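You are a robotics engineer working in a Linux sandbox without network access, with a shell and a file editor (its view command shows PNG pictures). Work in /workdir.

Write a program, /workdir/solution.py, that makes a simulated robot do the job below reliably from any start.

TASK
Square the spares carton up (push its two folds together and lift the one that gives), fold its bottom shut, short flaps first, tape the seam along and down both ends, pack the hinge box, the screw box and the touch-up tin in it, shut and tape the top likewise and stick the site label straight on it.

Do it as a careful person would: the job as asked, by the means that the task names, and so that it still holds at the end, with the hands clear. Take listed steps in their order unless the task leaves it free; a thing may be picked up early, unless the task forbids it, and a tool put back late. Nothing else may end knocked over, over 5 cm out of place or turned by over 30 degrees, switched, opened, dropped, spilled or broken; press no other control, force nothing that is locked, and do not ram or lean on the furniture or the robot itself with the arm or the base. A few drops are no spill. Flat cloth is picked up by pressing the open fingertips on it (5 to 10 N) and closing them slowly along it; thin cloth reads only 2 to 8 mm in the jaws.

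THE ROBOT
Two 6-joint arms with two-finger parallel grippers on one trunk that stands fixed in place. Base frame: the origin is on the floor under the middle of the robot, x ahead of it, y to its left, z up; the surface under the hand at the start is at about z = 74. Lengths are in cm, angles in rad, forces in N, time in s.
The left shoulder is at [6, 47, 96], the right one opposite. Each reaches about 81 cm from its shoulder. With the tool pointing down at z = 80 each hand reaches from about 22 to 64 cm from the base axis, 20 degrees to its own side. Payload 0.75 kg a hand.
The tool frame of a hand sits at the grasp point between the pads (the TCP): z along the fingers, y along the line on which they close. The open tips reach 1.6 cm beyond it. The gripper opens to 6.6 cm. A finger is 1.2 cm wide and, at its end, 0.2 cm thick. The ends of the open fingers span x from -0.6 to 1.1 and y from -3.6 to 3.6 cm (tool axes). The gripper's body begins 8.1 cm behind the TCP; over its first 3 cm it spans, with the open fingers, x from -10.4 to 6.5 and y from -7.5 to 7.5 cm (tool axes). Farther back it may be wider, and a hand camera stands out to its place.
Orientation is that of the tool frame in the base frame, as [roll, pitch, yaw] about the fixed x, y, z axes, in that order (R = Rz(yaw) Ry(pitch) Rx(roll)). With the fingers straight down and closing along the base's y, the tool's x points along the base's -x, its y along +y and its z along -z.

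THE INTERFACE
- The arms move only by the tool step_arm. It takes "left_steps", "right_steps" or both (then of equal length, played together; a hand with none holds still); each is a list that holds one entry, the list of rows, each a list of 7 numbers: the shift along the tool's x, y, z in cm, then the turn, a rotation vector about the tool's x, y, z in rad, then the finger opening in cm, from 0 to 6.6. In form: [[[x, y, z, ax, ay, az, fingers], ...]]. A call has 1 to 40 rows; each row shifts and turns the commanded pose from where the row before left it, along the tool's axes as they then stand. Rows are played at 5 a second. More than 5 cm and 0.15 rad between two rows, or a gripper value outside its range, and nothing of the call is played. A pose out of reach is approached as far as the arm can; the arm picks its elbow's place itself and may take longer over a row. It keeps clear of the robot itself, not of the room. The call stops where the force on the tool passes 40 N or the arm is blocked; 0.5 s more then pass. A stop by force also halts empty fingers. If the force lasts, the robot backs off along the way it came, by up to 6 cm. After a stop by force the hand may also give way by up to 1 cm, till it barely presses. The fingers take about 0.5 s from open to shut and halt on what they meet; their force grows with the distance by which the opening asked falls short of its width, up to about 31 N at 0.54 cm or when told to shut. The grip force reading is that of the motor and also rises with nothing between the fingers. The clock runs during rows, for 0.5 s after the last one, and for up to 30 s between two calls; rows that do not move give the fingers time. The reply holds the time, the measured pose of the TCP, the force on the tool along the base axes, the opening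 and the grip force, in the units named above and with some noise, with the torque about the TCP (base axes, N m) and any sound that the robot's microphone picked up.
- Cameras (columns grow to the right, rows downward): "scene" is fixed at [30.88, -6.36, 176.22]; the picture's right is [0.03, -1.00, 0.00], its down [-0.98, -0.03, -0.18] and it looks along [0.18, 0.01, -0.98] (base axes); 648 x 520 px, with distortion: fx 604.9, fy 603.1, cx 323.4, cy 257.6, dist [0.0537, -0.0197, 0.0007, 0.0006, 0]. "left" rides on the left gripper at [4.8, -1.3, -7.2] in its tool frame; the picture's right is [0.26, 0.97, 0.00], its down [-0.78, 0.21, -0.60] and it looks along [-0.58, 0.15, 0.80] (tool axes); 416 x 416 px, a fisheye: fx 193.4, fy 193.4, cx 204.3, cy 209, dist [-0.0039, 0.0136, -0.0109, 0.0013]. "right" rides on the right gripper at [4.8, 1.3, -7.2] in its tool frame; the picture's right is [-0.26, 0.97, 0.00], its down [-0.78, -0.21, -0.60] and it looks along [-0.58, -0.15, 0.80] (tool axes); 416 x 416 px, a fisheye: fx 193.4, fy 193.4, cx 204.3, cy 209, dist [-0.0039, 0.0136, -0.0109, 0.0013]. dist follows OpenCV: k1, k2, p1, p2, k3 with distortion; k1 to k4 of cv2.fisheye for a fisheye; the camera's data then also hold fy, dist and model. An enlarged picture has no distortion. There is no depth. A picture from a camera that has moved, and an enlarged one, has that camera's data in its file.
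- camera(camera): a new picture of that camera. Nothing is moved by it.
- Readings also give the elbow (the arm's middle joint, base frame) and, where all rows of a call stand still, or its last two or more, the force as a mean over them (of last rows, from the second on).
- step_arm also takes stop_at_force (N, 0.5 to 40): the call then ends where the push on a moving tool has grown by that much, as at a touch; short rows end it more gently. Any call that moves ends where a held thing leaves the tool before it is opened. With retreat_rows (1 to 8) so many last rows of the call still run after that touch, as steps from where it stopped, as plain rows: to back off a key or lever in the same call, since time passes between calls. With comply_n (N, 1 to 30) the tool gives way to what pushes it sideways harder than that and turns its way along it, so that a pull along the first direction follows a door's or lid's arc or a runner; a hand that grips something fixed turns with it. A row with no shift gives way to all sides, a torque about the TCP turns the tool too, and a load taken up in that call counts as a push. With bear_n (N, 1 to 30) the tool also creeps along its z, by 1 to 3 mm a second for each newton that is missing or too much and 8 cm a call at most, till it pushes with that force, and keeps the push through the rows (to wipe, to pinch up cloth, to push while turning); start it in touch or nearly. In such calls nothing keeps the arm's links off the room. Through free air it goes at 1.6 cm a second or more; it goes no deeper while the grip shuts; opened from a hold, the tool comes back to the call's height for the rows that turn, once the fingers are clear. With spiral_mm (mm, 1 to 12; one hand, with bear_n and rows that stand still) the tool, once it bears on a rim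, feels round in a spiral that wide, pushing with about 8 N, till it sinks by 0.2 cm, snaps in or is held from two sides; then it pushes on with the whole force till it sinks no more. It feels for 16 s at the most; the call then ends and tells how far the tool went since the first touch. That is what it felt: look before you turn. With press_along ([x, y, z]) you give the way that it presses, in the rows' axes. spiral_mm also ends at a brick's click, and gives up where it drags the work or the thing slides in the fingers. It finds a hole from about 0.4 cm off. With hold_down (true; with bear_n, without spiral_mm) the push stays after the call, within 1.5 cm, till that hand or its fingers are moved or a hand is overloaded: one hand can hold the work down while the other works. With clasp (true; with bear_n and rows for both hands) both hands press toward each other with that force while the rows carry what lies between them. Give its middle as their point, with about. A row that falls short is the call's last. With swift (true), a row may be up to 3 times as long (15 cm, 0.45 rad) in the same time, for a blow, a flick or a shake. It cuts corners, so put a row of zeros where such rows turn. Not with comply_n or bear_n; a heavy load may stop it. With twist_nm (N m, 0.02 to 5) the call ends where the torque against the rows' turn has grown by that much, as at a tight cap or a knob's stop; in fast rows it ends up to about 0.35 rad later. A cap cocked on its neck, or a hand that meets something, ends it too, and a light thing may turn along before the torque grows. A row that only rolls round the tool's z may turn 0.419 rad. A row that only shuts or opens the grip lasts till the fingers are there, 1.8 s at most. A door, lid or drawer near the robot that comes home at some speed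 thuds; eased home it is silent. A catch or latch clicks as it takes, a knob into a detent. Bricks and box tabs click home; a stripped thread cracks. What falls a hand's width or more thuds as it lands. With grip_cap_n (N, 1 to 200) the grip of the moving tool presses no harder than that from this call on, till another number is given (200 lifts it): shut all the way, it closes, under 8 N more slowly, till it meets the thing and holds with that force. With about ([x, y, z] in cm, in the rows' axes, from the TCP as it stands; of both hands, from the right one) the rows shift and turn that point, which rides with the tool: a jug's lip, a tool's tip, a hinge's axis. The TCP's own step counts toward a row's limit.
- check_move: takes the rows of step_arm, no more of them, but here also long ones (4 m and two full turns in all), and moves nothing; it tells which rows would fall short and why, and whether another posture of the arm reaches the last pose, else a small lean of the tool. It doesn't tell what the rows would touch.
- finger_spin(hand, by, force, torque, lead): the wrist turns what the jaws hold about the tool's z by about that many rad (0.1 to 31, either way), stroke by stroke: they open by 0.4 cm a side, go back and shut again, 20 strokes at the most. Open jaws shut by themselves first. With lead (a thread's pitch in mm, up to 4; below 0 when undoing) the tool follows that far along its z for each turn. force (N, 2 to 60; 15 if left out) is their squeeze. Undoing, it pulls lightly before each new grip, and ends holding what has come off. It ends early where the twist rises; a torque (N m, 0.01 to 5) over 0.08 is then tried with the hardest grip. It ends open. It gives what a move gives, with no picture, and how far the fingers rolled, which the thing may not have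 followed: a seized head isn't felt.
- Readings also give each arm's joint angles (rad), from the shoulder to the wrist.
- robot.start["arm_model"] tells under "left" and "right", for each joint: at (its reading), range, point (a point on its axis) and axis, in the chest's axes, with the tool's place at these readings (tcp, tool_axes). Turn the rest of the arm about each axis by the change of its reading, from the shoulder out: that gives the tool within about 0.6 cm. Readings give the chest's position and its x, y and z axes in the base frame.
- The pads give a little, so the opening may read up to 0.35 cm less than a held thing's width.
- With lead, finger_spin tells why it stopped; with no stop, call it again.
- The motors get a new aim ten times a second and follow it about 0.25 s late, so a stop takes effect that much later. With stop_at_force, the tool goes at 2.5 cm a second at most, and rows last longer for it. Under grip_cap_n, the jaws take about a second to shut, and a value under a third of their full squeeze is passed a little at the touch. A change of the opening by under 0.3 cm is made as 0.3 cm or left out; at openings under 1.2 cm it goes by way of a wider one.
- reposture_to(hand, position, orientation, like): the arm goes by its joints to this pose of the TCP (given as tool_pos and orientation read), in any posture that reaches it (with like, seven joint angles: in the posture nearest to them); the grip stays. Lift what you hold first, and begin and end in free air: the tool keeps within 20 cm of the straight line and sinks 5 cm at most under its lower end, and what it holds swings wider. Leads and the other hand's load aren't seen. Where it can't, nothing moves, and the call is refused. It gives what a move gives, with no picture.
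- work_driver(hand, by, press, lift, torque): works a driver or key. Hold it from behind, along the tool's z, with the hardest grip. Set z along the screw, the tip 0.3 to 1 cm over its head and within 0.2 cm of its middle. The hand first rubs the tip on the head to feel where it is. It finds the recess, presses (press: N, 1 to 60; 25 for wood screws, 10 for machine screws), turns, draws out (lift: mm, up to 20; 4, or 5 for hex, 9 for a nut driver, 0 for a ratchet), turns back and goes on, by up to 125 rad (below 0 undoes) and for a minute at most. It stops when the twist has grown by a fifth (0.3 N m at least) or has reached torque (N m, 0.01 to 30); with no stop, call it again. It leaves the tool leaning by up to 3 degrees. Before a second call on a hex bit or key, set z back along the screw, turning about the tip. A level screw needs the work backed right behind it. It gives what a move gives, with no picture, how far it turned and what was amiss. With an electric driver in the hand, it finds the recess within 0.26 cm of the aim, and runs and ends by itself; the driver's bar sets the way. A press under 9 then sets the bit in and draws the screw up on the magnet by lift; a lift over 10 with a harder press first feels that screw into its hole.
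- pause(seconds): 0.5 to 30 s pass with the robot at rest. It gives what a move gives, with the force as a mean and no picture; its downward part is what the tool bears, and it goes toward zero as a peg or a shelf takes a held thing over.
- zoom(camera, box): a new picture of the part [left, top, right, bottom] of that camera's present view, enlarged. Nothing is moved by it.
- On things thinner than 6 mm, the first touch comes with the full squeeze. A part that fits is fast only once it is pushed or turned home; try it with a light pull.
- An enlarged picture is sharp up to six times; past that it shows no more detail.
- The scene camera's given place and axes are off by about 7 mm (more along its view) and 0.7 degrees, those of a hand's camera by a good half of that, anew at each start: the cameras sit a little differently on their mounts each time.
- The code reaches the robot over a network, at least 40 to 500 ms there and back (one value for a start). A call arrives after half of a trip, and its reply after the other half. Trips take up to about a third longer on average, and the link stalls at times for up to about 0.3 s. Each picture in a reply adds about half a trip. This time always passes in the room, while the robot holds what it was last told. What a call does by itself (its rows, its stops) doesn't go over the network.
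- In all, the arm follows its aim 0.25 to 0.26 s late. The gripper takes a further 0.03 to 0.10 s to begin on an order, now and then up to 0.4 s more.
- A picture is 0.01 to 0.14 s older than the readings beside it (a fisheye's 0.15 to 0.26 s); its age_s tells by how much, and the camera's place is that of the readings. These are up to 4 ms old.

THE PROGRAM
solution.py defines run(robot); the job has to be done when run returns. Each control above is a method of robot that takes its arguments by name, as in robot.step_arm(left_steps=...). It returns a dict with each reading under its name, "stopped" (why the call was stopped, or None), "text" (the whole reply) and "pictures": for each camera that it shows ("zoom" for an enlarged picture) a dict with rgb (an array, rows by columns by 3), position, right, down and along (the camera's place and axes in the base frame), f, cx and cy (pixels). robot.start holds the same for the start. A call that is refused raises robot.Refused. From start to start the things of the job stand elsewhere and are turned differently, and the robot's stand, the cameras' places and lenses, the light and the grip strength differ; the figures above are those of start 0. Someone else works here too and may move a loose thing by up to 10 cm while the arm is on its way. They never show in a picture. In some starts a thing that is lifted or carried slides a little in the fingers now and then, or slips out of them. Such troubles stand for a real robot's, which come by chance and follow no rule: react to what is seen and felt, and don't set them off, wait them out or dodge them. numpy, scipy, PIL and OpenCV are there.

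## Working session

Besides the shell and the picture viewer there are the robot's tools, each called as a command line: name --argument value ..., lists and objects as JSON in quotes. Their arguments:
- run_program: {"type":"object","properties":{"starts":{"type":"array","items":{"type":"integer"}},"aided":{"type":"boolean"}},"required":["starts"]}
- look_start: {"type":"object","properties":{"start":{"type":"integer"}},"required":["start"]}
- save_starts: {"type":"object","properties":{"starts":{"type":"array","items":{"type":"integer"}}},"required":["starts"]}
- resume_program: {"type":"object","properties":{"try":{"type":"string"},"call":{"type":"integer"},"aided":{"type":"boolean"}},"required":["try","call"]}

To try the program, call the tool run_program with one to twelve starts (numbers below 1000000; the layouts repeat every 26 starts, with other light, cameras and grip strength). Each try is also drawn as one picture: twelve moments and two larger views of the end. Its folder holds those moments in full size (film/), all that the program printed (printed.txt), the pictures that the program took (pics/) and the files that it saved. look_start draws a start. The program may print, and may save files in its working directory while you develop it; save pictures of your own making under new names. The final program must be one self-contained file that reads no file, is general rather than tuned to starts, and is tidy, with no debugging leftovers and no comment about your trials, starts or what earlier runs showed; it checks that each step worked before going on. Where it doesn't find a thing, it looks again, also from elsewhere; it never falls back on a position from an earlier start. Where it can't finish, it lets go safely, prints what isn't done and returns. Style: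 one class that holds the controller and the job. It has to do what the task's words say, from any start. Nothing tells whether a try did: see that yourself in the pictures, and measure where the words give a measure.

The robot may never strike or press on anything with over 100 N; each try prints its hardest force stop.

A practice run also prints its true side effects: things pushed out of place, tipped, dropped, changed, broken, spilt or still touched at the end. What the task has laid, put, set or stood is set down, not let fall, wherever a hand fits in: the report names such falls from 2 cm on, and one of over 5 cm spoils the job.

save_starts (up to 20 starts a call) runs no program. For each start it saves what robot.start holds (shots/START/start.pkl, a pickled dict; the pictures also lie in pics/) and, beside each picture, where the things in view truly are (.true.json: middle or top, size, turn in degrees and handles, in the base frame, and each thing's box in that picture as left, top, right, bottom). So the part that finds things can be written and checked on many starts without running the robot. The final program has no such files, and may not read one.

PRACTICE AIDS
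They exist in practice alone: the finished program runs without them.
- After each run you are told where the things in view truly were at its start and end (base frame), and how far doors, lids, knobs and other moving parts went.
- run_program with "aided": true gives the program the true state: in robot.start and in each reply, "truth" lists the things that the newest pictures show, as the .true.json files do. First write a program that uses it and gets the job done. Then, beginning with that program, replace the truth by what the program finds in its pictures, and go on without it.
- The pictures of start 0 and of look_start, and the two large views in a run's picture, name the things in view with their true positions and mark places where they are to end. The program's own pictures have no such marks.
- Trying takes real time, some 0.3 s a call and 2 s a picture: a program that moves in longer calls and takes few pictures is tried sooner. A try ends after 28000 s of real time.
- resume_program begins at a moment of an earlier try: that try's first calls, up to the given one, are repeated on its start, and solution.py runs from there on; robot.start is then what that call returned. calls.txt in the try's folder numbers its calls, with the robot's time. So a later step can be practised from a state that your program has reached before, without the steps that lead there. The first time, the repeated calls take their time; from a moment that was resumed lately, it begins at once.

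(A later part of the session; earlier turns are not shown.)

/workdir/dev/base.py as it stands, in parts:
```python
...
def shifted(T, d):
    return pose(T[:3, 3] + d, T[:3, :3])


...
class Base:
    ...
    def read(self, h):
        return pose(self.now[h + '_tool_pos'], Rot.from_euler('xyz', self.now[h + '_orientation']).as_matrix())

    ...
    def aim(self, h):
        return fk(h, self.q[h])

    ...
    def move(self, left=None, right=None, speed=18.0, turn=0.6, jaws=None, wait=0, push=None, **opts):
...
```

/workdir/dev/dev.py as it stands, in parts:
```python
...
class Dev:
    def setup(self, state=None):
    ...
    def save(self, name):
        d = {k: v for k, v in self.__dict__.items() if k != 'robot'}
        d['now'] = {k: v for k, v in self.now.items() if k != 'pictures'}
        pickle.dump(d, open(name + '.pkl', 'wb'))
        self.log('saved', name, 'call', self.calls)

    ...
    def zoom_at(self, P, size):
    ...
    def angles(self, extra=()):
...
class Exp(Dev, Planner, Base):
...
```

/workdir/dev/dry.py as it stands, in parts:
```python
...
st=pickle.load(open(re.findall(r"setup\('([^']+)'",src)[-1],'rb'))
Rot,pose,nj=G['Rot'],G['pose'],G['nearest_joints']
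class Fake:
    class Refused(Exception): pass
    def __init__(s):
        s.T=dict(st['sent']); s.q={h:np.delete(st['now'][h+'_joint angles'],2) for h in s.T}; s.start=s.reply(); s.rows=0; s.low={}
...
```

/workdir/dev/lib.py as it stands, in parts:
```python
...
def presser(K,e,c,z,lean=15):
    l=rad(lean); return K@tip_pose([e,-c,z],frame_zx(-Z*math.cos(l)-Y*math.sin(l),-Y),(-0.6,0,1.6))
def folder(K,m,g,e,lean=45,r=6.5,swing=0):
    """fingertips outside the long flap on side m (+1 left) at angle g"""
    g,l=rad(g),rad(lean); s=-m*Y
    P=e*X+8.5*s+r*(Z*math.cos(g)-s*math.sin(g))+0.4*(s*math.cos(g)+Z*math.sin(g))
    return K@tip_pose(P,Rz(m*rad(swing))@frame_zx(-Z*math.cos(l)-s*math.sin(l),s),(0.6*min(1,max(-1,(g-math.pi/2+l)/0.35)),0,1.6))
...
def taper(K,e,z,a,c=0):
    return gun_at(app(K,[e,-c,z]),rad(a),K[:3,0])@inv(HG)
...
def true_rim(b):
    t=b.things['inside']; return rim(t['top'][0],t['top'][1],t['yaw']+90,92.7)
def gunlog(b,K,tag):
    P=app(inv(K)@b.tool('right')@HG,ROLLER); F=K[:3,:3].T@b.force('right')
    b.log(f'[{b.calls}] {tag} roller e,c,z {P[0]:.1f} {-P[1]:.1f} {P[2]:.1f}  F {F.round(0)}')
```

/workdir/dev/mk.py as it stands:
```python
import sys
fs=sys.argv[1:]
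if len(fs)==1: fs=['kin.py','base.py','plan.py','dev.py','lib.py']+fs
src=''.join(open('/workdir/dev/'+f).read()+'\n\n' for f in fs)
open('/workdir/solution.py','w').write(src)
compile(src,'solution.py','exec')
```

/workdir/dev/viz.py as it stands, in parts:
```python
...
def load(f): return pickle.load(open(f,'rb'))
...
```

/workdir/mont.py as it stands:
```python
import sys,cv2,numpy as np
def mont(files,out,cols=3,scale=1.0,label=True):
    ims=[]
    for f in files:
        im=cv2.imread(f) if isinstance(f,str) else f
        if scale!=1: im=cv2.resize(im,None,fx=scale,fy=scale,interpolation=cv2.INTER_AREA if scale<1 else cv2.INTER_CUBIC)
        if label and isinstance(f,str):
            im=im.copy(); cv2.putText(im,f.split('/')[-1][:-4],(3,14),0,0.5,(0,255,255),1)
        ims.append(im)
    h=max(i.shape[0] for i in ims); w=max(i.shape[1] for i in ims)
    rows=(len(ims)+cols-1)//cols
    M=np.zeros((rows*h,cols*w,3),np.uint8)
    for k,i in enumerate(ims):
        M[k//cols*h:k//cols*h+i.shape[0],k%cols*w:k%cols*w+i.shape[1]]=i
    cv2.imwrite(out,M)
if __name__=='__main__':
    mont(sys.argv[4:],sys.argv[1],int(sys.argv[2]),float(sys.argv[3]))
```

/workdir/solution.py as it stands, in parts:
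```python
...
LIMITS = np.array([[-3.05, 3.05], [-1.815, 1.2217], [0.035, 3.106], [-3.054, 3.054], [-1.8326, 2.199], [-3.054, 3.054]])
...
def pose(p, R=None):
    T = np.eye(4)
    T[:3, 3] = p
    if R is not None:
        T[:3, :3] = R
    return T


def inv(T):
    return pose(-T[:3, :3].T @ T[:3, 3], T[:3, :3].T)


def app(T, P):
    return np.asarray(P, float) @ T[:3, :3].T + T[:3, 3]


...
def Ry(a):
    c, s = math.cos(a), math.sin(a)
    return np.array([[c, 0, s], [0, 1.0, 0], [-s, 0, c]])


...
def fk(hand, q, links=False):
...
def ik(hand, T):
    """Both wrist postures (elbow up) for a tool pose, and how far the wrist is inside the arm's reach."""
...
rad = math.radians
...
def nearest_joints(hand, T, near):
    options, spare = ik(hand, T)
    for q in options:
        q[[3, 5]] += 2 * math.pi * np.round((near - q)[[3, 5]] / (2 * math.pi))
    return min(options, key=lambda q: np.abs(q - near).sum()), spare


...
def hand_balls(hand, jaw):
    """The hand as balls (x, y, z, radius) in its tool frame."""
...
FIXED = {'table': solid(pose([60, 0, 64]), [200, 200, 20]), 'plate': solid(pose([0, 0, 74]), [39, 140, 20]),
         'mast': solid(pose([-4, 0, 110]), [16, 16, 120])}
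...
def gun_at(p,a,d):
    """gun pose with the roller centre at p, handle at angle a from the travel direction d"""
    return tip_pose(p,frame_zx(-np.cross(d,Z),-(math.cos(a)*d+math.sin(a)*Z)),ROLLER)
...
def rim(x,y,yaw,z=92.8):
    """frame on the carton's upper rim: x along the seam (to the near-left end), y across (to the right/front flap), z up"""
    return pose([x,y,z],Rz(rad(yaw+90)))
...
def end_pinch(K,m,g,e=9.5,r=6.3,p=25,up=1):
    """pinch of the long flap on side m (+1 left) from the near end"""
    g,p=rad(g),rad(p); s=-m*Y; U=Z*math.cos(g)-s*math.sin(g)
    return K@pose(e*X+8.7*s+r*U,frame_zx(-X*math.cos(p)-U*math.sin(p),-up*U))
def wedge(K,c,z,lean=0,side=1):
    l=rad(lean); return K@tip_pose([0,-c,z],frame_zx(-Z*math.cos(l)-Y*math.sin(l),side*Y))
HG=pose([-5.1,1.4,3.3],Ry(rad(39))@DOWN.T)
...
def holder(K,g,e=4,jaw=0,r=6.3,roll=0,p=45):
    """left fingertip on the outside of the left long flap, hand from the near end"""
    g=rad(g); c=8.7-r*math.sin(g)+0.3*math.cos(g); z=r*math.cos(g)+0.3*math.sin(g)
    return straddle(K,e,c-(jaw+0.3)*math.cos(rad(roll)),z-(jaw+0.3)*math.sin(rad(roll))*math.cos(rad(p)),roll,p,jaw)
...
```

View /tmp/a.png

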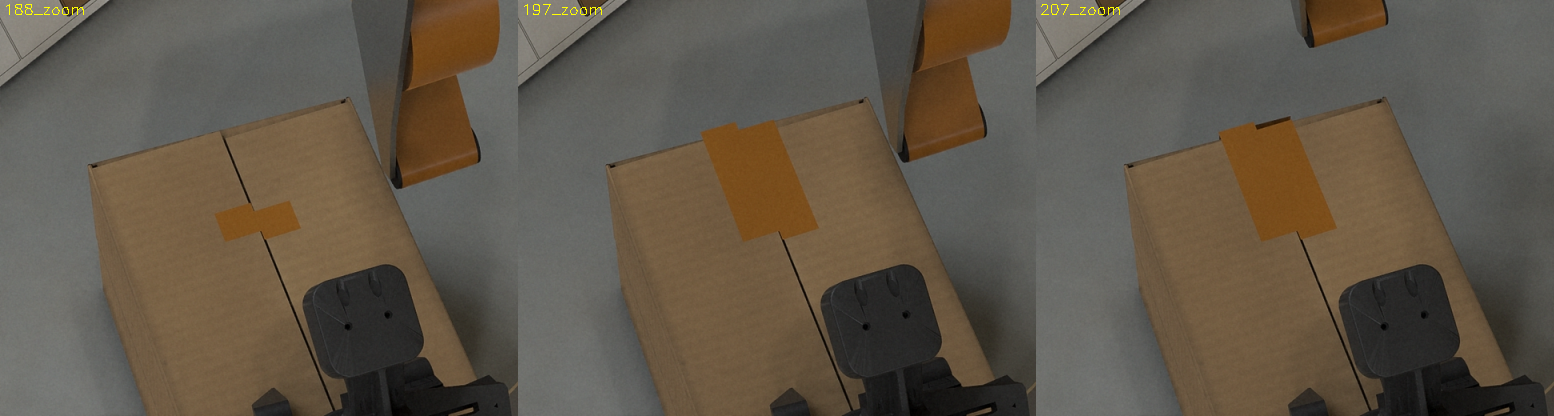

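```bash
cd /workdir; cat dev/e31.py; cat dev/base.py; cat dev/dev.py
```

```text
def run(robot):
    b=Exp(robot).setup('/workdir/runs/042_start26/s13b.pkl')
    def look(tag,cam='scene'): b.st(tag); b.zoom_at([44,-11,95],50); b.angles(('red tape gun',))
    K=true_rim(b); c=-K[:3,1]
    b.solids['carton']=solid(K@pose([0,0,-5]),[25.6,18.6,27.6])
    L=lambda g: folder(K,1,g,0,swing=35); R=lambda g: folder(K,-1,g,-1)
    b.travel('left',L(-5),0)
    b.move(left=[L(g) for g in (15,30,45,60,75,90)],right=[R(g) for g in (-20,-10,-3,3,5,5)],speed=6)
    b.move(push={'left':-22*Z})
    b.move(right=[R(g) for g in (20,35,50,65,80,90)],left=b.q['left'],speed=6,
           push={'right':[f*c-v*Z for f,v in ((6,2),(6,4),(5,6),(3,8),(1,9),(0,18))],'left':[-22*Z-f*c for f in (3,3,3,2,0,0)]}); look('front')
    b.move(left=[L(g) for g in (75,60,35,15)],push={'left':0*Z},speed=8)
    b.move(left=[shifted(L(15),4*Z),shifted(holder(K,30,5,4.6),6*Z),holder(K,30,5,4.6)],jaws={'left':4.6}); look('over')
    b.move(left=[holder(K,g,5,4.6) for g in (50,65,80,90)],push={'left':[-f*c-v*Z for f,v in ((1,1),(2,4),(1,8),(0,12))]},speed=6)
    b.move(right=back(b.aim('right'),8),push={'right':0*Z,'left':-26*Z}); look('held')
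    b.save('s14')
    K=true_rim(b)
    b.solids['carton']=solid(K@pose([0,0,-9.2]),[24.8,17.8,19])
    take_gun(b)
    b.travel('right',taper(K,-16,-5,84)); look('gun')
    b.save('s15')
    b.move(right=taper(K,-13.6,-5,84),push={'right':5*K[:3,0]+3.5*Z},speed=4); look('touch')
    b.move(right=taper(K,-13.6,0,84),speed=4); look('up')
    b.move(right=[taper(K,-12.4-1.2*math.cos(t),0.3+1.2*math.sin(t),84) for t in (0.5,1,1.57)]+[taper(K,-5,1.5,84)],
           push={'right':[5*(K[:3,0]*math.cos(t)-Z*math.sin(t))+3.5*Z for t in (0.5,1,1.57)]},speed=4); look('top')
    b.save('s16')
import cv2
HANDS = ('left', 'right')
rad = math.radians
LAG_UP = np.array([3, 8, 7, 5, 5, 6]) / 1000
LAG_DOWN = np.array([3, 6, 10, 5, 5, 6]) / 1000
STIFF = np.array([72.0, 320.0, 260.0, 75.0, 100.0, 12.0])


class Failed(Exception):
    pass


def blend(A, B, t):
    R = A[:3, :3] @ Rot.from_rotvec(rotvec(A[:3, :3].T @ B[:3, :3]) * t).as_matrix()
    return pose(A[:3, 3] + t * (B[:3, 3] - A[:3, 3]), R)


def apart(A, B):
    return float(np.linalg.norm(B[:3, 3] - A[:3, 3])), float(np.linalg.norm(rotvec(A[:3, :3].T @ B[:3, :3])))


def shifted(T, d):
    return pose(T[:3, 3] + d, T[:3, :3])


def tip_pose(tip, R, off=(0, 0, 1.6)):
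    return pose(np.asarray(tip, float) - R @ np.array(off, float), R)


def nearest_joints(hand, T, near):
    options, spare = ik(hand, T)
    for q in options:
        q[[3, 5]] += 2 * math.pi * np.round((near - q)[[3, 5]] / (2 * math.pi))
    return min(options, key=lambda q: np.abs(q - near).sum()), spare


def give(hand, q, force):
    """How far the joints yield when the fingertips exert this force (tool axes)."""
    if not force.any():
        return np.zeros(6)
    T = fk(hand, q)
    tip = app(T, [0, 0, 1.6])
    lever = np.array([app(fk(hand, q + d), [0, 0, 1.6]) - tip for d in np.eye(6) * 1e-4]) * 100
    return lever @ (T[:3, :3] @ force) / STIFF


class Base:
    def __init__(self, robot):
        self.robot = robot
        self.now = robot.start
        self.dq = {h: np.zeros(6) for h in HANDS}
        self.jaw = {h: 6.6 for h in HANDS}
        self.lag = {h: np.zeros(6) for h in HANDS}
        self.push = {h: np.zeros(3) for h in HANDS}
        self.load = {h: np.zeros((0, 4)) for h in HANDS}
        self.sent, self.q, self.solids = {}, {}, {}

    def begin(self):
        for h in HANDS:
            self.sent[h] = pose(self.read(h)[:3, 3], frame_zy(-Z, Y))
            self.q[h] = self.joints(h)

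    def call(self, name, **k):
        r = getattr(self.robot, name)(**k)
        if 'left_tool_pos' in r:
            self.now = r
        return r

    def read(self, h):
        return pose(self.now[h + '_tool_pos'], Rot.from_euler('xyz', self.now[h + '_orientation']).as_matrix())

    def motors(self, h):
        rough = np.delete(self.now[h + '_joint angles'], 2)
        return nearest_joints(h, self.read(h), rough)[0] if abs(rough[4]) > 0.1 and rough[2] > 0.3 else rough

    def joints(self, h):
        return self.motors(h) + self.dq[h]

    def tool(self, h):
        return fk(h, self.joints(h))

    def aim(self, h):
        return fk(h, self.q[h])

    def force(self, h):
        return np.array(self.now[h + '_force'])

    def allowed(self, h, q, margin=0.03):
        m = q - self.dq[h]
        return bool(np.all(m > LIMITS[:, 0] + margin) and np.all(m < LIMITS[:, 1] - margin))

    def solve(self, h, T, near):
        q, spare = nearest_joints(h, T, near)
        if spare < 0.3 or not self.allowed(h, q):
            raise Failed(f'the {h} hand cannot reach {T[:3, 3].round(1)} (joints {q.round(2)}, spare {spare:.1f})')
        return q

    def plan(self, keys, pushes, speed, turn):
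        """Joint paths through key poses (straight lines) or key joint sets, one entry a row, for both hands in step."""
        paths = {h: [np.r_[self.q[h], self.push[h]]] for h in keys}
        for i in range(max(len(k) for k in keys.values())):
            goals = {h: k[min(i, len(k) - 1)] for h, k in keys.items()}
            n = 1
            while True:
                part, worst = {}, 0.0
                for h, goal in goals.items():
                    q0, f0 = paths[h][-1][:6], paths[h][-1][6:]
                    qs, A = [q0], fk(h, q0)
                    for j in range(1, n + 1):
                        qs.append(q0 + (goal - q0) * j / n if goal.ndim == 1 else self.solve(h, blend(A, goal, j / n), qs[-1]))
                    f1 = fk(h, qs[-1])[:3, :3].T @ pushes[h][min(i, len(pushes[h]) - 1)] if h in pushes else f0
                    part[h] = [np.r_[qs[j], f0 + (f1 - f0) * j / n] for j in range(1, n + 1)]
                    worst = max(worst, np.linalg.norm(f1 - f0) / n / 2.5)
                    for a, b in zip(qs, qs[1:]):
                        d, r = apart(fk(h, a), fk(h, b))
                        worst = max(worst, d / min(speed / 5, 3.8), r / min(turn / 5, 0.115), np.abs(b - a).max() / 0.2)
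                if worst <= 1.001:
                    break
                if n > 300:
                    raise Failed('a path runs through a singular posture')
                n = max(n + 1, math.ceil(n * worst))
            for h in keys:
                paths[h] += part[h]
        return paths

    def order(self, h, row, step):
        """The pose to ask for so that the arm comes to rest at the row's true joint angles with the row's push."""
        q = row[:6]
        self.lag[h] = np.clip(self.lag[h] + step[:6] / 0.003, -1, 1)
        down = LAG_DOWN.copy()
        down[1] += 0.028 * max(0.0, math.sin(q[1] + CRANK + 0.1))
        return fk(h, q - self.dq[h] + give(h, q, row[6:]) + self.lag[h] * np.where(self.lag[h] > 0, LAG_UP, down))

    def move(self, left=None, right=None, speed=18.0, turn=0.6, jaws=None, wait=0, push=None, **opts):
        keys = {h: ([k] if isinstance(k, np.ndarray) else list(k)) for h, k in zip(HANDS, (left, right)) if k is not None}
        pushes = {h: np.atleast_2d(f).astype(float) for h, f in (push or {}).items()}
        for h in [*(jaws or {}), *pushes]:
            keys.setdefault(h, [self.q[h]])
        paths = self.plan(keys, pushes, speed, turn)
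        self.jaw.update(jaws or {})
        for p in paths.values():
            p += [p[-1]] * wait
        total = len(next(iter(paths.values()))) - 1
        for first in range(0, total, 40):
            last = min(total, first + 40)
            args, orders = {}, {}
            for h, p in paths.items():
                orders[h] = [self.sent[h]] + [self.order(h, p[i + 1], p[i + 1] - p[i]) for i in range(first, last)]
                rows = []
                for i in range(1, len(orders[h])):
                    d, r = apart(orders[h][i - 1], orders[h][i])
                    orders[h][i] = blend(orders[h][i - 1], orders[h][i], 1 / max(1, d / 4.95, r / 0.149))
                    D = inv(orders[h][i - 1]) @ orders[h][i]
                    rows.append([*map(float, D[:3, 3]), *map(float, rotvec(D[:3, :3])), float(self.jaw[h])])
                args[h + '_steps'] = [rows]
            r = self.call('step_arm', **args, **opts)
            if r['stopped']:
                self.resync(r['stopped'], orders)
                return r['stopped']
            for h, p in paths.items():
                self.sent[h], self.q[h], self.push[h] = orders[h][-1], p[last][:6], p[last][6:]
        return None

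    def resync(self, why, orders):
        for h in HANDS:
            M = self.read(h)
            if 'now the measured one' in why:
                self.sent[h] = M
            elif h in orders:
                fine = [blend(A, B, t) for A, B in zip(orders[h], orders[h][1:]) for t in np.linspace(0, 1, 11)]
                self.sent[h] = min(fine, key=lambda T: np.dot(apart(T, M), (1, 3)))
            else:
                continue
            self.q[h], self.push[h] = self.joints(h), np.zeros(3)

    def goto(self, h, T, **k):
        return self.move(**{h: T}, **k)

    def posture(self, h, T, flip=False):
        options, spare = ik(h, T)
        q = options[int(flip)]
        if spare < 0.3 or not self.allowed(h, q):
            raise Failed(f'the {h} hand cannot take {T[:3, 3].round(1)} (joints {q.round(2)}, spare {spare:.1f})')
        return q

    def grip(self, h, width, wait=2, **k):
        return self.move(jaws={h: width}, wait=wait, **k)
import pickle, json, os, time
np.set_printoptions(precision=2, suppress=True, linewidth=200)


def clean(pic):
    return {k: v for k, v in pic.items() if k != 'rgb'}


class Dev:
    def setup(self, state=None):
        self.calls = 0
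        self.things = {}
        if state:
            self.__dict__.update(pickle.load(open(state, 'rb')))
        else:
            self.scene0 = clean(self.robot.start['pictures']['scene'])
            self.note(self.robot.start)
        return self

    def save(self, name):
        d = {k: v for k, v in self.__dict__.items() if k != 'robot'}
        d['now'] = {k: v for k, v in self.now.items() if k != 'pictures'}
        pickle.dump(d, open(name + '.pkl', 'wb'))
        self.log('saved', name, 'call', self.calls)

    def log(self, *a):
        with open('log.txt', 'a') as f:
            print(*a, file=f)

    def note(self, r):
        for t in r.get('truth', []):
            self.things[t['name'].replace('spares carton ', '')] = dict(t, call=self.calls)

    def call(self, name, **k):
        r = super().call(name, **k)
        self.calls += 1
        self.note(r)
        if name in ('camera', 'zoom'):
            for cam, p in r['pictures'].items():
                os.makedirs('dump', exist_ok=True)
                pickle.dump(dict(pic=p, cam=cam, src=k['camera'], now={a: v for a, v in self.now.items() if a != 'pictures'}, things=self.things, dq=self.dq),
                            open(f'dump/{self.calls:04d}_{cam}.pkl', 'wb'))
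        else:
            extra = [l for l in r['text'].split('\n') if not l.startswith(('left_', 'right_', 'time', 'chest', 'left joints', 'right joints', 'stops so far'))]
            if extra:
                self.log('  NOTE', self.calls, ' | '.join(extra)[:260])
        return r

    def pic(self, cam='scene'):
        return self.call('camera', camera=cam)['pictures'][cam]

    def zoom_at(self, P, size):
        p = self.scene0
        d = np.asarray(P, float) - p['position']
        z = d @ p['along']
        u, v = p['cx'] + p['f'] * (d @ p['right']) / z, p['cy'] + p['f'] * (d @ p['down']) / z
        r = size / 2 * p['f'] / z
        box = [max(0, u - r * 1.24), max(0, v - r), min(647, u + r * 1.24), min(519, v + r)]
        return self.call('zoom', camera='scene', box=[int(b) for b in box])['pictures']['zoom']

    def st(self, tag, hands='lr'):
        out = [f'[{self.calls}] {tag}']
        for h in HANDS:
            if h[0] in hands:
                M = self.tool(h)
                out.append(f"{h[0].upper()} p{M[:3, 3].round(1)} e{(M[:3, 3] - self.aim(h)[:3, 3]).round(1)} F{self.force(h).round(0)} w{self.now[h + '_gripper_width']}")
        self.log(*out); self.tight('')

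    def angles(self, extra=()):
        ab = lambda n: ''.join(w[0] for w in n.split())
        new = {n: t for n, t in self.things.items() if t['call'] == self.calls}
        s = ' '.join(f"{ab(n)}={t['now']:.1f}" for n, t in sorted(new.items(), key=lambda x: x[0].split()[::-1]) if 'now' in t)
        for n, t in new.items():
            if n in ('spares carton', 'inside') + tuple(extra) or 'tape' in n and 'gun' not in n:
                s += f" | {n} {t.get('centre', t.get('top'))} y{t.get('yaw')} t{t.get('tilt')}"
        self.log('     ', s)


class Exp(Dev, Planner, Base):
    def room26(self):
        self.solids.update(feeder=solid(pose([62, 13, 78]), [15, 12, 8]), leaflet=solid(pose([85, -10, 90]), [30, 50, 32]),
                           gun=solid(pose([50.9, -53.3, 77], Rz(rad(5))), [31, 13, 6]), goods=solid(pose([46, 38, 76]), [28, 12, 4]))

    def tight(self, tag):
        names = ['arm'] + list({**FIXED, **self.solids})
        for h, o in (HANDS, HANDS[::-1]):
            g = self.gaps(self.balls(h, self.q[h]), self.balls(o, self.q[o]))
            t = {n: round(float(x), 1) for n, x in zip(names, g) if x < 2 and n != 'carton'}
            if t: self.log('  tight', tag, h, t)


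DQ26 = {'right': np.radians([-1.66, -.11, .08, 4.9, -.76, -.33]), 'left': np.radians([-.39, -.4, -.2, 1.42, 1.3, 2.61])}
DOWN = frame_zy(-Z, Y)
```

```bash
cd /workdir; cat dev/kin.py; cat dev/plan.py; cat dev/dry.py; cat last.sh
```

```text
import math
import numpy as np
from scipy.spatial.transform import Rotation as Rot

SIDE = {'left': 1.0, 'right': -1.0}
UPPER, FORE, HAND, CRANK = 30.59, 30.0, 20.0, 0.1974
LIMITS = np.array([[-3.05, 3.05], [-1.815, 1.2217], [0.035, 3.106], [-3.054, 3.054], [-1.8326, 2.199], [-3.054, 3.054]])
X, Y, Z = np.eye(3)


def unit(v):
    v = np.asarray(v, float)
    return v / np.linalg.norm(v)


def rot(axis, angle):
    return Rot.from_rotvec(unit(axis) * angle).as_matrix()


def rotvec(R):
    return Rot.from_matrix(R).as_rotvec()


def pose(p, R=None):
    T = np.eye(4)
    T[:3, 3] = p
    if R is not None:
        T[:3, :3] = R
    return T


def inv(T):
    return pose(-T[:3, :3].T @ T[:3, 3], T[:3, :3].T)


def app(T, P):
    return np.asarray(P, float) @ T[:3, :3].T + T[:3, 3]


def frame_zy(z, y):
    z = unit(z)
    x = unit(np.cross(y, z))
    return np.column_stack([x, np.cross(z, x), z])


def frame_zx(z, x):
    z = unit(z)
    y = unit(np.cross(z, x))
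    return np.column_stack([np.cross(y, z), y, z])


def Rz(a):
    c, s = math.cos(a), math.sin(a)
    return np.array([[c, -s, 0], [s, c, 0], [0, 0, 1.0]])


def Ry(a):
    c, s = math.cos(a), math.sin(a)
    return np.array([[c, 0, s], [0, 1.0, 0], [-s, 0, c]])


def Rx(a):
    c, s = math.cos(a), math.sin(a)
    return np.array([[1.0, 0, 0], [0, c, -s], [0, s, c]])


def shoulder(hand):
    return np.array([6.0, 47.0 * SIDE[hand], 96.0])


def fk(hand, q, links=False):
    m = -SIDE[hand]
    R = Rz(m * q[0])
    elbow = shoulder(hand) + R @ Ry(q[1] + CRANK) @ Z * UPPER
    R = R @ Ry(q[1] + q[2])
    wrist = elbow + R[:, 2] * FORE
    R = R @ Rz(m * q[3]) @ Ry(q[4]) @ Rz(m * q[5])
    T = pose(wrist + R[:, 2] * HAND, R)
    return (T, elbow, wrist) if links else T


def ik(hand, T):
    """Both wrist postures (elbow up) for a tool pose, and how far the wrist is inside the arm's reach."""
    m = -SIDE[hand]
    w = T[:3, 3] - T[:3, 2] * HAND - shoulder(hand)
    d = float(np.linalg.norm(w))
    spare = UPPER + FORE - d
    d = min(d, UPPER + FORE - 1e-6)
    head = math.atan2(w[1], w[0])
    lean = math.atan2(math.hypot(w[0], w[1]), w[2])
    a = math.acos(max(-1, min(1, (UPPER ** 2 + d * d - FORE ** 2) / (2 * UPPER * d))))
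    b = math.acos(max(-1, min(1, (FORE ** 2 + d * d - UPPER ** 2) / (2 * FORE * d))))
    q1 = lean - a - CRANK
    W = (Rz(head) @ Ry(lean + b)).T @ T[:3, :3]
    bend = math.acos(max(-1, min(1, W[2, 2])))
    out = []
    for s in (1, -1):
        out.append(np.array([m * head, q1, lean + b - q1, m * math.atan2(s * W[1, 2], s * W[0, 2]), s * bend,
                             m * math.atan2(s * W[2, 1], -s * W[2, 0])]))
    return out, spare
def solid(T, size):
    return inv(T), np.asarray(size, float) / 2


def hand_balls(hand, jaw):
    """The hand as balls (x, y, z, radius) in its tool frame."""
    eye = -1.3 * SIDE[hand]
    balls = [(0, y, -9.5, 2.0) for y in (-6, -3, 0, 3, 6)]
    for s in (1, -1):
        balls += [(0, s * (jaw / 2 + 0.1), 1.0, 0.7), (-0.2, s * (jaw / 2 + 0.4), -0.3, 1.1),
                  (-0.7, s * (jaw / 2 + 0.8), -2.3, 1.7), (-1.4, s * (jaw / 2 + 1.3), -5.4, 2.6)]
    balls += [(-8, 0, -12, 3.3), (-4, 0, -12.5, 2.2), (5, eye, -7.8, 1.9), (3.2, eye, -10.5, 2.0), (0, 0, -13, 3.7), (0, 0, -17, 3.7)]
    return np.array(balls)


FIXED = {'table': solid(pose([60, 0, 64]), [200, 200, 20]), 'plate': solid(pose([0, 0, 74]), [39, 140, 20]),
         'mast': solid(pose([-4, 0, 110]), [16, 16, 120])}


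class Planner:
    def balls(self, h, q):
        T, elbow, wrist = fk(h, q, True)
        own = np.vstack([hand_balls(h, self.jaw[h]), self.load[h]])
        arm = [np.r_[wrist + t * (elbow - wrist), 3.6] for t in np.linspace(0, 1, 8)]
        return np.vstack([np.column_stack([app(T, own[:, :3]), own[:, 3]]), arm])

    def gaps(self, B, others, skip=()):
        """How far the balls B are from each solid, and from the other arm's balls."""
        out = [np.min(np.linalg.norm(B[:, None, :3] - others[None, :, :3], axis=2) - B[:, None, 3] - others[None, :, 3])]
        for name, (T, half) in {**FIXED, **self.solids}.items():
            d = np.abs(app(T, B[:, :3])) - half
            gap = np.linalg.norm(np.maximum(d, 0), axis=1) + np.minimum(d.max(axis=1), 0) - B[:, 3]
            out.append(99.0 if name in skip else gap.min())
        return np.array(out)

    def route(self, h, goal, margin=2.5):
        """Joint waypoints to the goal that keep clear of everything known; less clear only near a tight start or end."""
        other = HANDS[1 - HANDS.index(h)]
        others = self.balls(other, self.q[other])
        ends = [self.balls(h, q) for q in (self.q[h], goal)]
        slack = [self.gaps(B, others) - 0.25 for B in ends]
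        low, high = LIMITS.T + self.dq[h] + np.array([[0.1], [-0.1]])

        def free(q):
            B = self.balls(h, q)
            need = np.min([s + 0.2 * np.linalg.norm((B - E)[:, :3], axis=1).max() for s, E in zip(slack, ends)], axis=0)
            return np.all(self.gaps(B, others) >= np.minimum(need, margin))

        def span(a, b):
            return np.linalg.norm((self.balls(h, a) - self.balls(h, b))[:, :3], axis=1).max() + 5 * np.abs(a - b).max()

        def clear(a, b):
            n = math.ceil(span(a, b) / 1.5) + 1
            return all(free(a + (b - a) * i / n) for i in sorted(range(1, n + 1), key=lambda i: (i * 0.618) % 1))

        def exits(q):
            T = fk(h, q)
            out = [q]
            for step in (-4 * T[:3, 2], -8 * T[:3, 2], 6 * Z, 12 * Z, -5 * T[:3, 2] + 8 * Z, -8 * T[:3, 2] + 8 * unit(shoulder(h) - T[:3, 3])):
                e, spare = nearest_joints(h, shifted(T, step), q)
                if spare > 1 and np.all(e > low) and np.all(e < high) and clear(q, e):
                    out.append(e)
            return out

        if clear(self.q[h], goal):
            return [goal]
        rng = np.random.default_rng(0)
        trees = [[(e, [e] if i else []) for i, e in enumerate(exits(q))] for q in (self.q[h], goal)]
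        for i in range(1500):
            grow, meet = trees[i % 2], trees[1 - i % 2]
            if i < 2 * max(map(len, trees)) and i // 2 < len(grow) and i < 14:
                new, way = grow[i // 2]
            else:
                aim = np.clip(self.q[h] + rng.random() * (goal - self.q[h]) + rng.normal(0, 0.25 + i / 1500, 6), low, high)
                near, way = min(grow, key=lambda n: np.abs(n[0] - aim) @ WEIGHT)
                new = near + (aim - near) * min(1, 25 / (np.abs(near - aim) @ WEIGHT))
                if not clear(near, new):
                    continue
                way = way + [new]
                grow.append((new, way))
            for near, rest in sorted(meet, key=lambda n: np.abs(n[0] - new) @ WEIGHT)[:7 if i < 14 else 2]:
                if clear(new, near):
                    a, b = (way, rest) if i % 2 == 0 else (rest, way)
                    points = [self.q[h]] + a + b[::-1] + [goal]
                    short = [0]
                    while short[-1] < len(points) - 1:
                        short.append(next(j for j in range(len(points) - 1, short[-1], -1)
                                          if j == short[-1] + 1 or clear(points[short[-1]], points[j])))
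                    return [points[j] for j in short[1:]]
        raise Failed(f'no free way for the {h} hand')

    def travel(self, h, goal, jaw=None, **k):
        goal = goal if goal.ndim == 1 else self.posture(h, goal)
        before = self.jaw[h]
        self.jaw[h] = max(before, jaw or 0)
        way = self.route(h, goal)
        self.jaw[h] = before
        return self.move(**{h: way}, jaws=None if jaw is None else {h: jaw}, **k)


WEIGHT = np.array([50, 45, 35, 15, 20, 8.0])
"""Runs solution.py against a stand-in that follows every command exactly (reach check only)."""
import sys,os,runpy,pickle,re,numpy as np
os.makedirs('/tmp/dry',exist_ok=True); os.chdir('/tmp/dry')
for f in os.listdir('.'):
    if f=='log.txt': os.remove(f)
G=runpy.run_path('/workdir/solution.py')
src=open('/workdir/solution.py').read()
st=pickle.load(open(re.findall(r"setup\('([^']+)'",src)[-1],'rb'))
Rot,pose,nj=G['Rot'],G['pose'],G['nearest_joints']
class Fake:
    class Refused(Exception): pass
    def __init__(s):
        s.T=dict(st['sent']); s.q={h:np.delete(st['now'][h+'_joint angles'],2) for h in s.T}; s.start=s.reply(); s.rows=0; s.low={}
    def reply(s):
        r=dict(st['now'],stopped=None,text='',truth=[],pictures={c:{} for c in ('scene','left','right','zoom')})
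        for h,T in s.T.items():
            r[h+'_tool_pos']=T[:3,3]; r[h+'_orientation']=Rot.from_matrix(T[:3,:3]).as_euler('xyz'); r[h+'_joint angles']=np.insert(s.q[h],2,0)
        return r
    def step_arm(s,**k):
        for h in s.T:
            for row in k.get(h+'_steps',[[]])[0]:
                s.T[h]=s.T[h]@pose(row[:3],Rot.from_rotvec(row[3:6]).as_matrix()); s.q[h],sp=nj(h,s.T[h],s.q[h])
                L=G['LIMITS']; m=min((s.q[h]-L[:,0]).min(),(L[:,1]-s.q[h]).min())
                s.low[h]=np.minimum(s.low.get(h,[99,99,99]),[sp,m,abs(s.q[h][4])])
        return s.reply()
    def __getattr__(s,n): return lambda **k: s.reply()
f=Fake()
try: G['run'](f); print('dry ok, least spare/limit/j5',f.low)
except Exception as e:
    import traceback; tb=traceback.extract_tb(e.__traceback__); print('DRY FAIL',[t.line[:110] for t in tb if t.name=='run'],repr(e))
#!/bin/bash
# usage: last.sh [cols scale first count] : log of newest run + montage /tmp/a.png
d=$(ls -dt /workdir/runs/* | head -1); echo $d
cut -c1-200 $d/log.txt | tail -${5:-60}; grep -A12 Traceback $d/printed.txt
python3 /workdir/mont.py /tmp/a.png ${1:-4} ${2:-0.7} $(ls $d/pics/*.png | grep -v '/000_' | tail -n +${3:-1} | head -${4:-12})
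```

```bash
cd /workdir/dev; cat > e33.py <<'EOF'
def run(robot):
    b=Exp(robot).setup('/workdir/runs/043_start26/s15.pkl')
    K=true_rim(b); E=K[:3,0]; C=-K[:3,1]
    def look(tag): gunlog(b,K,tag); b.st(tag); b.zoom_at([40,-12,93],44); b.angles(('red tape gun',))
    def go(ps,speed=4): b.move(right=[taper(K,e,z,a,1.5) for e,z,a,F in ps],push={'right':[F+3.5*Z for e,z,a,F in ps]},speed=speed); gunlog(b,K,f'a{ps[-1][2]}')
    F=9
    go([(-15.5,-6,90,0*Z)],8); go([(-13.6,-6,90,F*E)]); go([(-13.6,0,88,F*E)])
    go([(-12.4-1.2*math.cos(t),0.3+1.2*math.sin(t),86,F*(E*math.cos(t)-Z*math.sin(t))) for t in (0.5,1,1.57)]+[(-4,1.5,78,-F*Z)]); look('top')
    b.move(left=shifted(b.aim('left'),3*Z),push={'left':0*Z},speed=6); look('L off')
    b.move(left=[shifted(b.aim('left'),5*Z+3*C),presser(K,3,7,7,35),presser(K,3,7,0.3,35)],jaws={'left':0})
    b.move(push={'left':-26*Z}); look('L again')
    b.save('s18')
    go([(4,1.5,62,-F*Z),(12.4,1.5,38,-F*Z)]); look('end')
    go([(12.4+1.2*math.sin(t),0.3+1.2*math.cos(t),33,F*(-E*math.sin(t)-Z*math.cos(t))) for t in (0.5,1,1.57)]+[(13.6,-2,30,-F*E)])
    go([(13.6,-6,30,-F*E)]); look('down')
    b.save('s19')
    for a in (36,42,48,54,60): go([(13.6,-6,a,-F*E)])
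    look('tipped')
    go([(16,-6,55,0*E)]); go([(16,-3,50,0*E)]); go([(18,3,50,0*E)]); look('off')
EOF
python3 mk.py e33.py; python3 dry.py; grep tight /tmp/dry/log.txt
```

```text
DRY FAIL ["b.move(left=[shifted(b.aim('left'),5*Z+3*C),presser(K,3,7,7,35),presser(K,3,7,0.3,35)],jaws={'left':0})"] Failed('the left hand cannot reach [ 41.9  -6.6 101.4] (joints [ 1.12  1.08  0.2  -0.59  2.19 -1.17], spare -13.6)')
```

```bash
cd /workdir/dev; python3 - <<'EOF'
s=open('e33.py').read()
s=s.replace("presser(K,3,7,7,35),presser(K,3,7,0.3,35)]","shifted(folder(K,1,90,3,r=2,swing=20),6*Z),folder(K,1,90,3,r=2,swing=20)]")
open('e33.py','w').write(s)
EOF
python3 mk.py e33.py; python3 dry.py; grep tight /tmp/dry/log.txt
```

```text
DRY FAIL ["go([(4,1.5,62,-F*Z),(12.4,1.5,38,-F*Z)]); look('end')"] Failed('the right hand cannot reach [ 33.2  -7.1 113.8] (joints [ 1.08 -0.12  1.75 -0.48  0.62  3.13], spare 17.3)')
```

```bash
cd /workdir/dev; cat > t1.py <<'EOF'
import runpy,numpy as np,pickle
G=runpy.run_path('/workdir/solution.py'); globals().update(G)
st=pickle.load(open('/workdir/runs/043_start26/s15.pkl','rb'))
print(st['q'])
for K in (rim(41.7,-13.8,64,92.7),rim(40,-12,70,92.7)):
  for e,z,a in [(-13.6,-6,90),(-13.6,0,88),(-4,1.5,78),(-4,1.5,60),(4,1.5,62),(4,1.5,45),(12.4,1.5,60),(12.4,1.5,38),(12.4,1.5,20),(13.6,-6,45),(13.6,-6,30),(13.6,-6,15)]:
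    T=taper(K,e,z,a,1.5); o,sp=ik('right',T); _,el,w=fk('right',o[0],True)
    print(e,z,a,T[:3,3].round(0),'wrist',w.round(0),o[0].round(2),o[1][3:].round(2),round(sp,1))
EOF
python3 t1.py
```

```text
{'left': array([ 1.24,  0.73,  1.04, -0.7 ,  0.9 ,  1.1 ]), 'right': array([0.29, 0.33, 1.29, 0.73, 0.92, 1.99])}
-13.6 -6 90 [ 58. -19. 107.] wrist [ 51. -33. 120.] [0.3  0.4  1.22 0.76 0.97 2.06] [-2.38 -0.97 -1.08] 7.7
-13.6 0 88 [ 57. -19. 113.] wrist [ 50. -33. 126.] [0.32 0.38 1.05 0.66 1.09 2.2 ] [-2.48 -1.09 -0.94] 5.4
-4 1.5 78 [ 46. -13. 115.] wrist [ 36. -26. 127.] [0.61 0.03 1.49 0.39 0.78 2.38] [-2.75 -0.78 -0.77] 12.3
-4 1.5 60 [ 40. -10. 114.] wrist [ 27. -21. 124.] [ 0.87 -0.09  1.73 -0.24  0.53  2.79] [ 2.9  -0.53 -0.36] 16.8
4 1.5 62 [ 33.  -7. 114.] wrist [ 21. -18. 125.] [ 1.08 -0.12  1.75 -0.48  0.62  3.13] [ 2.66 -0.62 -0.01] 17.3
4 1.5 45 [ 28.  -5. 111.] wrist [ 14. -15. 120.] [ 1.34 -0.07  1.86 -1.12  0.74 -2.67] [ 2.02 -0.74  0.47] 19.8
12.4 1.5 60 [ 25.  -3. 114.] wrist [ 13. -14. 124.] [ 1.37 -0.09  1.72 -0.79  0.78 -2.78] [ 2.36 -0.78  0.36] 16.8
12.4 1.5 38 [ 19.  -0. 109.] wrist [  3. -10. 117.] [ 1.64  0.08  1.77 -1.27  1.03 -2.5 ] [ 1.87 -1.03  0.64] 17.7
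12.4 1.5 20 [ 15.   2. 104.] wrist [ -2.  -7. 109.] [ 1.77  0.29  1.78 -1.5   1.23 -2.41] [ 1.64 -1.23  0.73] 18.0
13.6 -6 45 [ 20.  -0. 103.] wrist [  5. -11. 112.] [ 1.6   0.11  1.9  -1.31  0.9  -2.27] [ 1.83 -0.9   0.87] 20.6
13.6 -6 30 [ 16.   1. 100.] wrist [ -0.  -8. 106.] [ 1.73  0.3   1.86 -1.48  1.11 -2.21] [ 1.66 -1.11  0.94] 19.7
13.6 -6 15 [14.  2. 95.] wrist [-4. -6. 99.] [ 1.81  0.52  1.8  -1.59  1.31 -2.2 ] [ 1.55 -1.31  0.94] 18.4
-13.6 -6 90 [ 57. -16. 107.] wrist [ 51. -30. 120.] [0.35 0.45 1.15 0.77 1.03 2.04] [-2.38 -1.03 -1.1 ] 6.7
-13.6 0 88 [ 56. -15. 113.] wrist [ 50. -30. 126.] [0.37 0.43 0.97 0.68 1.14 2.18] [-2.46 -1.14 -0.97] 4.5
-4 1.5 78 [ 44. -11. 115.] wrist [ 36. -25. 127.] [0.64 0.05 1.47 0.45 0.81 2.29] [-2.69 -0.81 -0.85] 11.9
-4 1.5 60 [ 38.  -9. 114.] wrist [ 27. -21. 124.] [ 0.9  -0.1   1.73 -0.11  0.51  2.63] [ 3.03 -0.51 -0.51] 17.0
4 1.5 62 [ 31.  -6. 114.] wrist [ 20. -19. 125.] [ 1.11 -0.15  1.77 -0.39  0.58  3.01] [ 2.76 -0.58 -0.13] 17.8
4 1.5 45 [ 26.  -4. 111.] wrist [ 12. -16. 120.] [ 1.38 -0.12  1.91 -1.11  0.68 -2.71] [ 2.03 -0.68  0.43] 20.9
12.4 1.5 60 [ 22.  -3. 114.] wrist [ 11. -16. 124.] [ 1.41 -0.13  1.77 -0.74  0.74 -2.84] [ 2.4  -0.74  0.3 ] 17.9
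12.4 1.5 38 [ 16.  -1. 109.] wrist [  1. -12. 117.] [ 1.7   0.02  1.85 -1.28  0.98 -2.5 ] [ 1.86 -0.98  0.65] 19.4
12.4 1.5 20 [ 12.   1. 104.] wrist [ -4. -10. 109.] [ 1.84  0.23  1.88 -1.53  1.2  -2.37] [ 1.61 -1.2   0.77] 20.2
13.6 -6 45 [ 17.  -1. 103.] wrist [  3. -13. 112.] [ 1.66  0.05  1.97 -1.34  0.85 -2.26] [ 1.8  -0.85  0.88] 22.4
13.6 -6 30 [ 13.   0. 100.] wrist [ -2. -11. 106.] [ 1.8   0.24  1.95 -1.52  1.08 -2.17] [ 1.63 -1.08  0.97] 21.9
13.6 -6 15 [10.  1. 95.] wrist [-6. -9. 99.] [ 1.89  0.47  1.9  -1.63  1.29 -2.15] [ 1.51 -1.29  0.99] 20.7
```

```bash
cd /workdir/dev; cat e27.py; cat > t2.py <<'EOF'
import runpy,numpy as np,pickle,itertools
G=runpy.run_path('/workdir/solution.py'); globals().update(G)
def HGrev(th,gx=-3.2):
    # gun pose in the tool frame, tool x toward the roller
    G0=np.column_stack([X,-Y,-Z])
    R=Ry(rad(-th))@G0
    return pose(-R@np.array([gx,-0.9,0.2]),R)
print(HG.round(2)); print(HGrev(48).round(2))
def margins(h,Ts):
    q=None; out=[99,99,99,99]
    for T in Ts:
        q,sp=(ik(h,T)[0][0],ik(h,T)[1]) if q is None else nearest_joints(h,T,q)
        _,el,w=fk(h,q,True)
        B=np.vstack([np.column_stack([app(T,hand_balls(h,3)[:,:3]),hand_balls(h,3)[:,3]])]+[np.r_[w+t*(el-w),3.6] for t in np.linspace(0,1,8)])
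        g=99
        for n in ('plate','mast','table'):
            Ti,half=FIXED[n]; d=np.abs(app(Ti,B[:,:3]))-half
            g=min(g,(np.linalg.norm(np.maximum(d,0),axis=1)+np.minimum(d.max(axis=1),0)-B[:,3]).min())
        out=np.minimum(out,[sp,min((q-LIMITS[:,0]).min(),(LIMITS[:,1]-q).min()),abs(q[4]),g])
    return out
def tape(K,H):
    P=[(-15,-5.5,86),(-13.6,-5.5,86),(-13.6,-2,82),(-13.4,1,72),(-8,1.5,68),(-4,1.5,64),(0,1.5,60),(4,1.5,55),(8,1.5,50),(12.4,1.5,45),(13.6,0,40),(13.6,-5.5,34),(15,-5.5,34)]
    return [gun_at(app(K,[e,0,z]),rad(a),K[:3,0])@inv(H) for e,z,a in P]
def close(K):
    L1=[end_pinch(K,1,g) for g in (0,20,40,60,75)]
    L2=[folder(K,1,g,0,swing=35) for g in (-5,30,60,90)]+[holder(K,g,5,4.6) for g in (30,60,90)]
    R1=[wedge(K,-1.5,z) for z in (8,0,-3)]
    R2=[folder(K,-1,g,-1) for g in (-20,30,60,90)]
    return [margins('left',L1),margins('left',L2),margins('right',R1),margins('right',R2)]
for z in (92.7,84.2):
  res=[]
  for x,y,yaw in itertools.product((38,40,42,44,46),(-8,-11,-14,-17,-20),(60,70,80,90,100)):
    K=rim(x,y,yaw,z); t=margins('right',tape(K,HGrev(48))); c=close(K)
    sc=lambda m:min(m[0]/3,m[1]/0.2,m[2]/0.25,(m[3]+1)/3)
    res.append((min(sc(t),*map(sc,c)),x,y,yaw,t.round(1),*[m.round(1) for m in c]))
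  res.sort(key=lambda r:-r[0])
  for r in res[:10]: print(round(r[0],2),*r[1:])
EOF
python3 t2.py
```

```text
def run(robot):
    b=Exp(robot).setup('/workdir/runs/031_start26/s11.pkl')
    def look(tag,cam='scene'): b.st(tag); b.log('      grip',b.now['right_grasp_force']); b.zoom_at([42,-10,95],45); b.angles()
    K=rim(41.3,-11.4,70,92.7)
    b.room26(); b.solids['carton']=solid(K@pose([0,0,-5]),[25.6,18.6,27.6])
    b.travel('left',back(end_pinch(K,1,0),6),4)
    b.travel('right',wedge(K,-1.5,10),3.5)
    b.move(left=end_pinch(K,1,0),speed=8); b.grip('left',0,3)
    b.move(right=wedge(K,-1.5,0.3),speed=8)
    b.move(jaws={'right':6.6},wait=4,grip_cap_n=10); look('spread')
    b.save('s12')
    b.move(right=wedge(K,-1.5,-1.5),speed=3); look('half')
    b.move(right=wedge(K,-1.5,-3.0),speed=3); look('down')
    b.move(left=[end_pinch(K,1,g) for g in (10,20,30,40)],push={'left':-5*Z},speed=5); look('40')
    b.save('s13')
    b.move(jaws={'right':3},wait=2); b.move(right=wedge(K,-1.5,11),speed=10); look('out')
    b.move(left=[end_pinch(K,1,g) for g in (50,60,70)],push={'left':-5*Z},speed=5); look('70')
    b.save('s14')
[[-0.78  0.   -0.63 -5.1 ]
 [ 0.    1.    0.    1.4 ]
 [ 0.63  0.   -0.78  3.3 ]
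 [ 0.    0.    0.    1.  ]]
[[ 0.67  0.    0.74  1.99]
 [ 0.   -1.    0.   -0.9 ]
 [ 0.74  0.   -0.67  2.51]
 [ 0.    0.    0.    1.  ]]
0.3 46 -14 70 [2.4 0.5 0.6 0.9] [2.5 0.1 0.8 6.5] [ 0.9  0.2  0.9 12.6] [ 3.6  0.5  1.3 15.6] [19.3  1.   0.7 19.2]
0.06 44 -14 70 [ 4.1  0.7  0.6 -0.8] [2.9 0.2 0.8 5.3] [ 1.6  0.3  0.8 11.4] [ 5.   0.5  1.3 15.6] [20.9  1.   0.6 19.2]
-0.19 46 -11 70 [ 1.6  0.5  0.7 -1.6] [5.5 0.3 0.7 7.1] [ 3.2  0.4  0.8 13.3] [ 1.9  0.4  1.4 15.6] [18.   0.9  0.6 19.2]
-0.41 44 -8 80 [-1.1  0.2  0.6 -2.2] [4.1 0.2 1.  5.3] [ 4.3  0.5  0.5 11.5] [ 1.2  0.4  1.4 15.6] [16.1  0.9  0.7 19.2]
-0.41 44 -11 80 [-0.   0.2  0.6 -2.2] [1.1 0.  1.  4.8] [ 1.6  0.3  0.6 10.8] [ 3.1  0.5  1.4 15.6] [17.4  0.9  0.8 19.2]
-0.54 40 -20 60 [12.1  0.9  0.7 -2.3] [2.1 0.1 0.7 3.3] [-1.6  0.1  1.1  9.4] [11.   0.7  1.2 15.6] [28.4  0.7  0.5 17.2]
-0.54 46 -8 60 [ 4.   0.6  0.8 -2.6] [12.7  0.5  0.5  8.8] [ 3.4  0.4  0.7 15.8] [ 0.1  0.2  1.5 15.6] [18.3  0.9  0.4 19.2]
-0.54 46 -11 60 [ 4.9  0.7  0.7 -2.6] [9.8 0.4 0.5 8.6] [ 1.4  0.3  0.8 15. ] [ 2.   0.4  1.4 15.6] [19.8  1.   0.5 19.2]
-0.54 46 -14 60 [ 5.7  0.7  0.7 -2.6] [6.9 0.3 0.5 8.1] [-0.7  0.1  0.9 14.1] [ 3.7  0.5  1.3 15.6] [21.2  1.   0.5 19.2]
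-0.58 46 -11 80 [-1.7  0.2  0.5 -0.2] [0.7 0.  1.  6.1] [ 0.9  0.2  0.7 12. ] [ 1.7  0.4  1.4 15.6] [15.7  0.9  0.8 19.2]
-0.03 46 -8 80 [-0.1  0.1  0.3 -0.2] [3.1 0.  0.9 0.2] [ 4.9  0.3  0.4 10.5] [3.1 0.4 1.3 7.1] [16.3  0.7  0.7 10.7]
-0.06 44 -14 70 [ 7.1  0.6  0.4 -0.8] [ 2.4 -0.   0.8 -0. ] [2.8 0.2 0.6 9. ] [8.4 0.6 1.1 7.1] [23.1  0.9  0.5 10.7]
-0.17 46 -14 70 [5.3 0.5 0.4 0.9] [ 2.  -0.   0.7  0.3] [ 2.1  0.2  0.7 10.6] [7.  0.5 1.1 7.1] [21.4  0.8  0.5 10.7]
-0.19 46 -11 70 [ 4.4  0.5  0.4 -1.6] [4.9 0.1 0.7 0.3] [ 4.7  0.3  0.6 10.6] [5.2 0.5 1.2 7.1] [20.   0.8  0.5 10.7]
-0.41 44 -8 80 [ 1.7  0.3  0.3 -2.2] [ 3.5  0.   0.9 -0. ] [5.6 0.4 0.4 8.6] [4.5 0.5 1.2 7.1] [18.   0.7  0.6 10.7]
-0.42 40 -20 60 [15.6  0.9  0.4 -2.3] [ 1.6 -0.1  0.7 -0.4] [-0.3 -0.1  0.8  6.2] [15.   0.8  0.9  7.1] [31.3  0.6  0.4 10.7]
-0.46 42 -20 60 [13.8  0.9  0.4 -0.7] [ 1.3 -0.1  0.6 -0. ] [-1.4 -0.1  0.9  8. ] [13.5  0.7  1.   7.1] [29.5  0.6  0.4 10.7]
-0.48 46 -17 60 [ 9.5  0.7  0.4 -2.4] [3.5 0.  0.5 0.4] [-1.4 -0.1  0.8 10.6] [8.8 0.6 1.1 7.1] [24.6  0.8  0.4 10.7]
-0.54 46 -8 60 [ 7.   0.6  0.5 -2.6] [12.1  0.3  0.5  0.4] [ 5.1  0.3  0.5 10.6] [3.3 0.4 1.3 7.1] [20.1  0.8  0.3 10.7]
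-0.54 46 -11 60 [ 8.   0.7  0.5 -2.6] [9.2 0.2 0.5 0.4] [ 3.   0.2  0.6 10.6] [5.3 0.5 1.2 7.1] [21.8  0.8  0.3 10.7]
```

```bash
cd /workdir; ls runs/044_start26/film; python3 -c "
from PIL import Image
im=Image.open('runs/044_start26/film.png'); print(im.size)"
```

```text
00_185s.png
01_195s.png
02_195s.png
03_209s.png
04_221s.png
05_221s.png
06_233s.png
07_233s.png
08_245s.png
09_259s.png
10_259s.png
11_263s.png
(1280, 1000)
```

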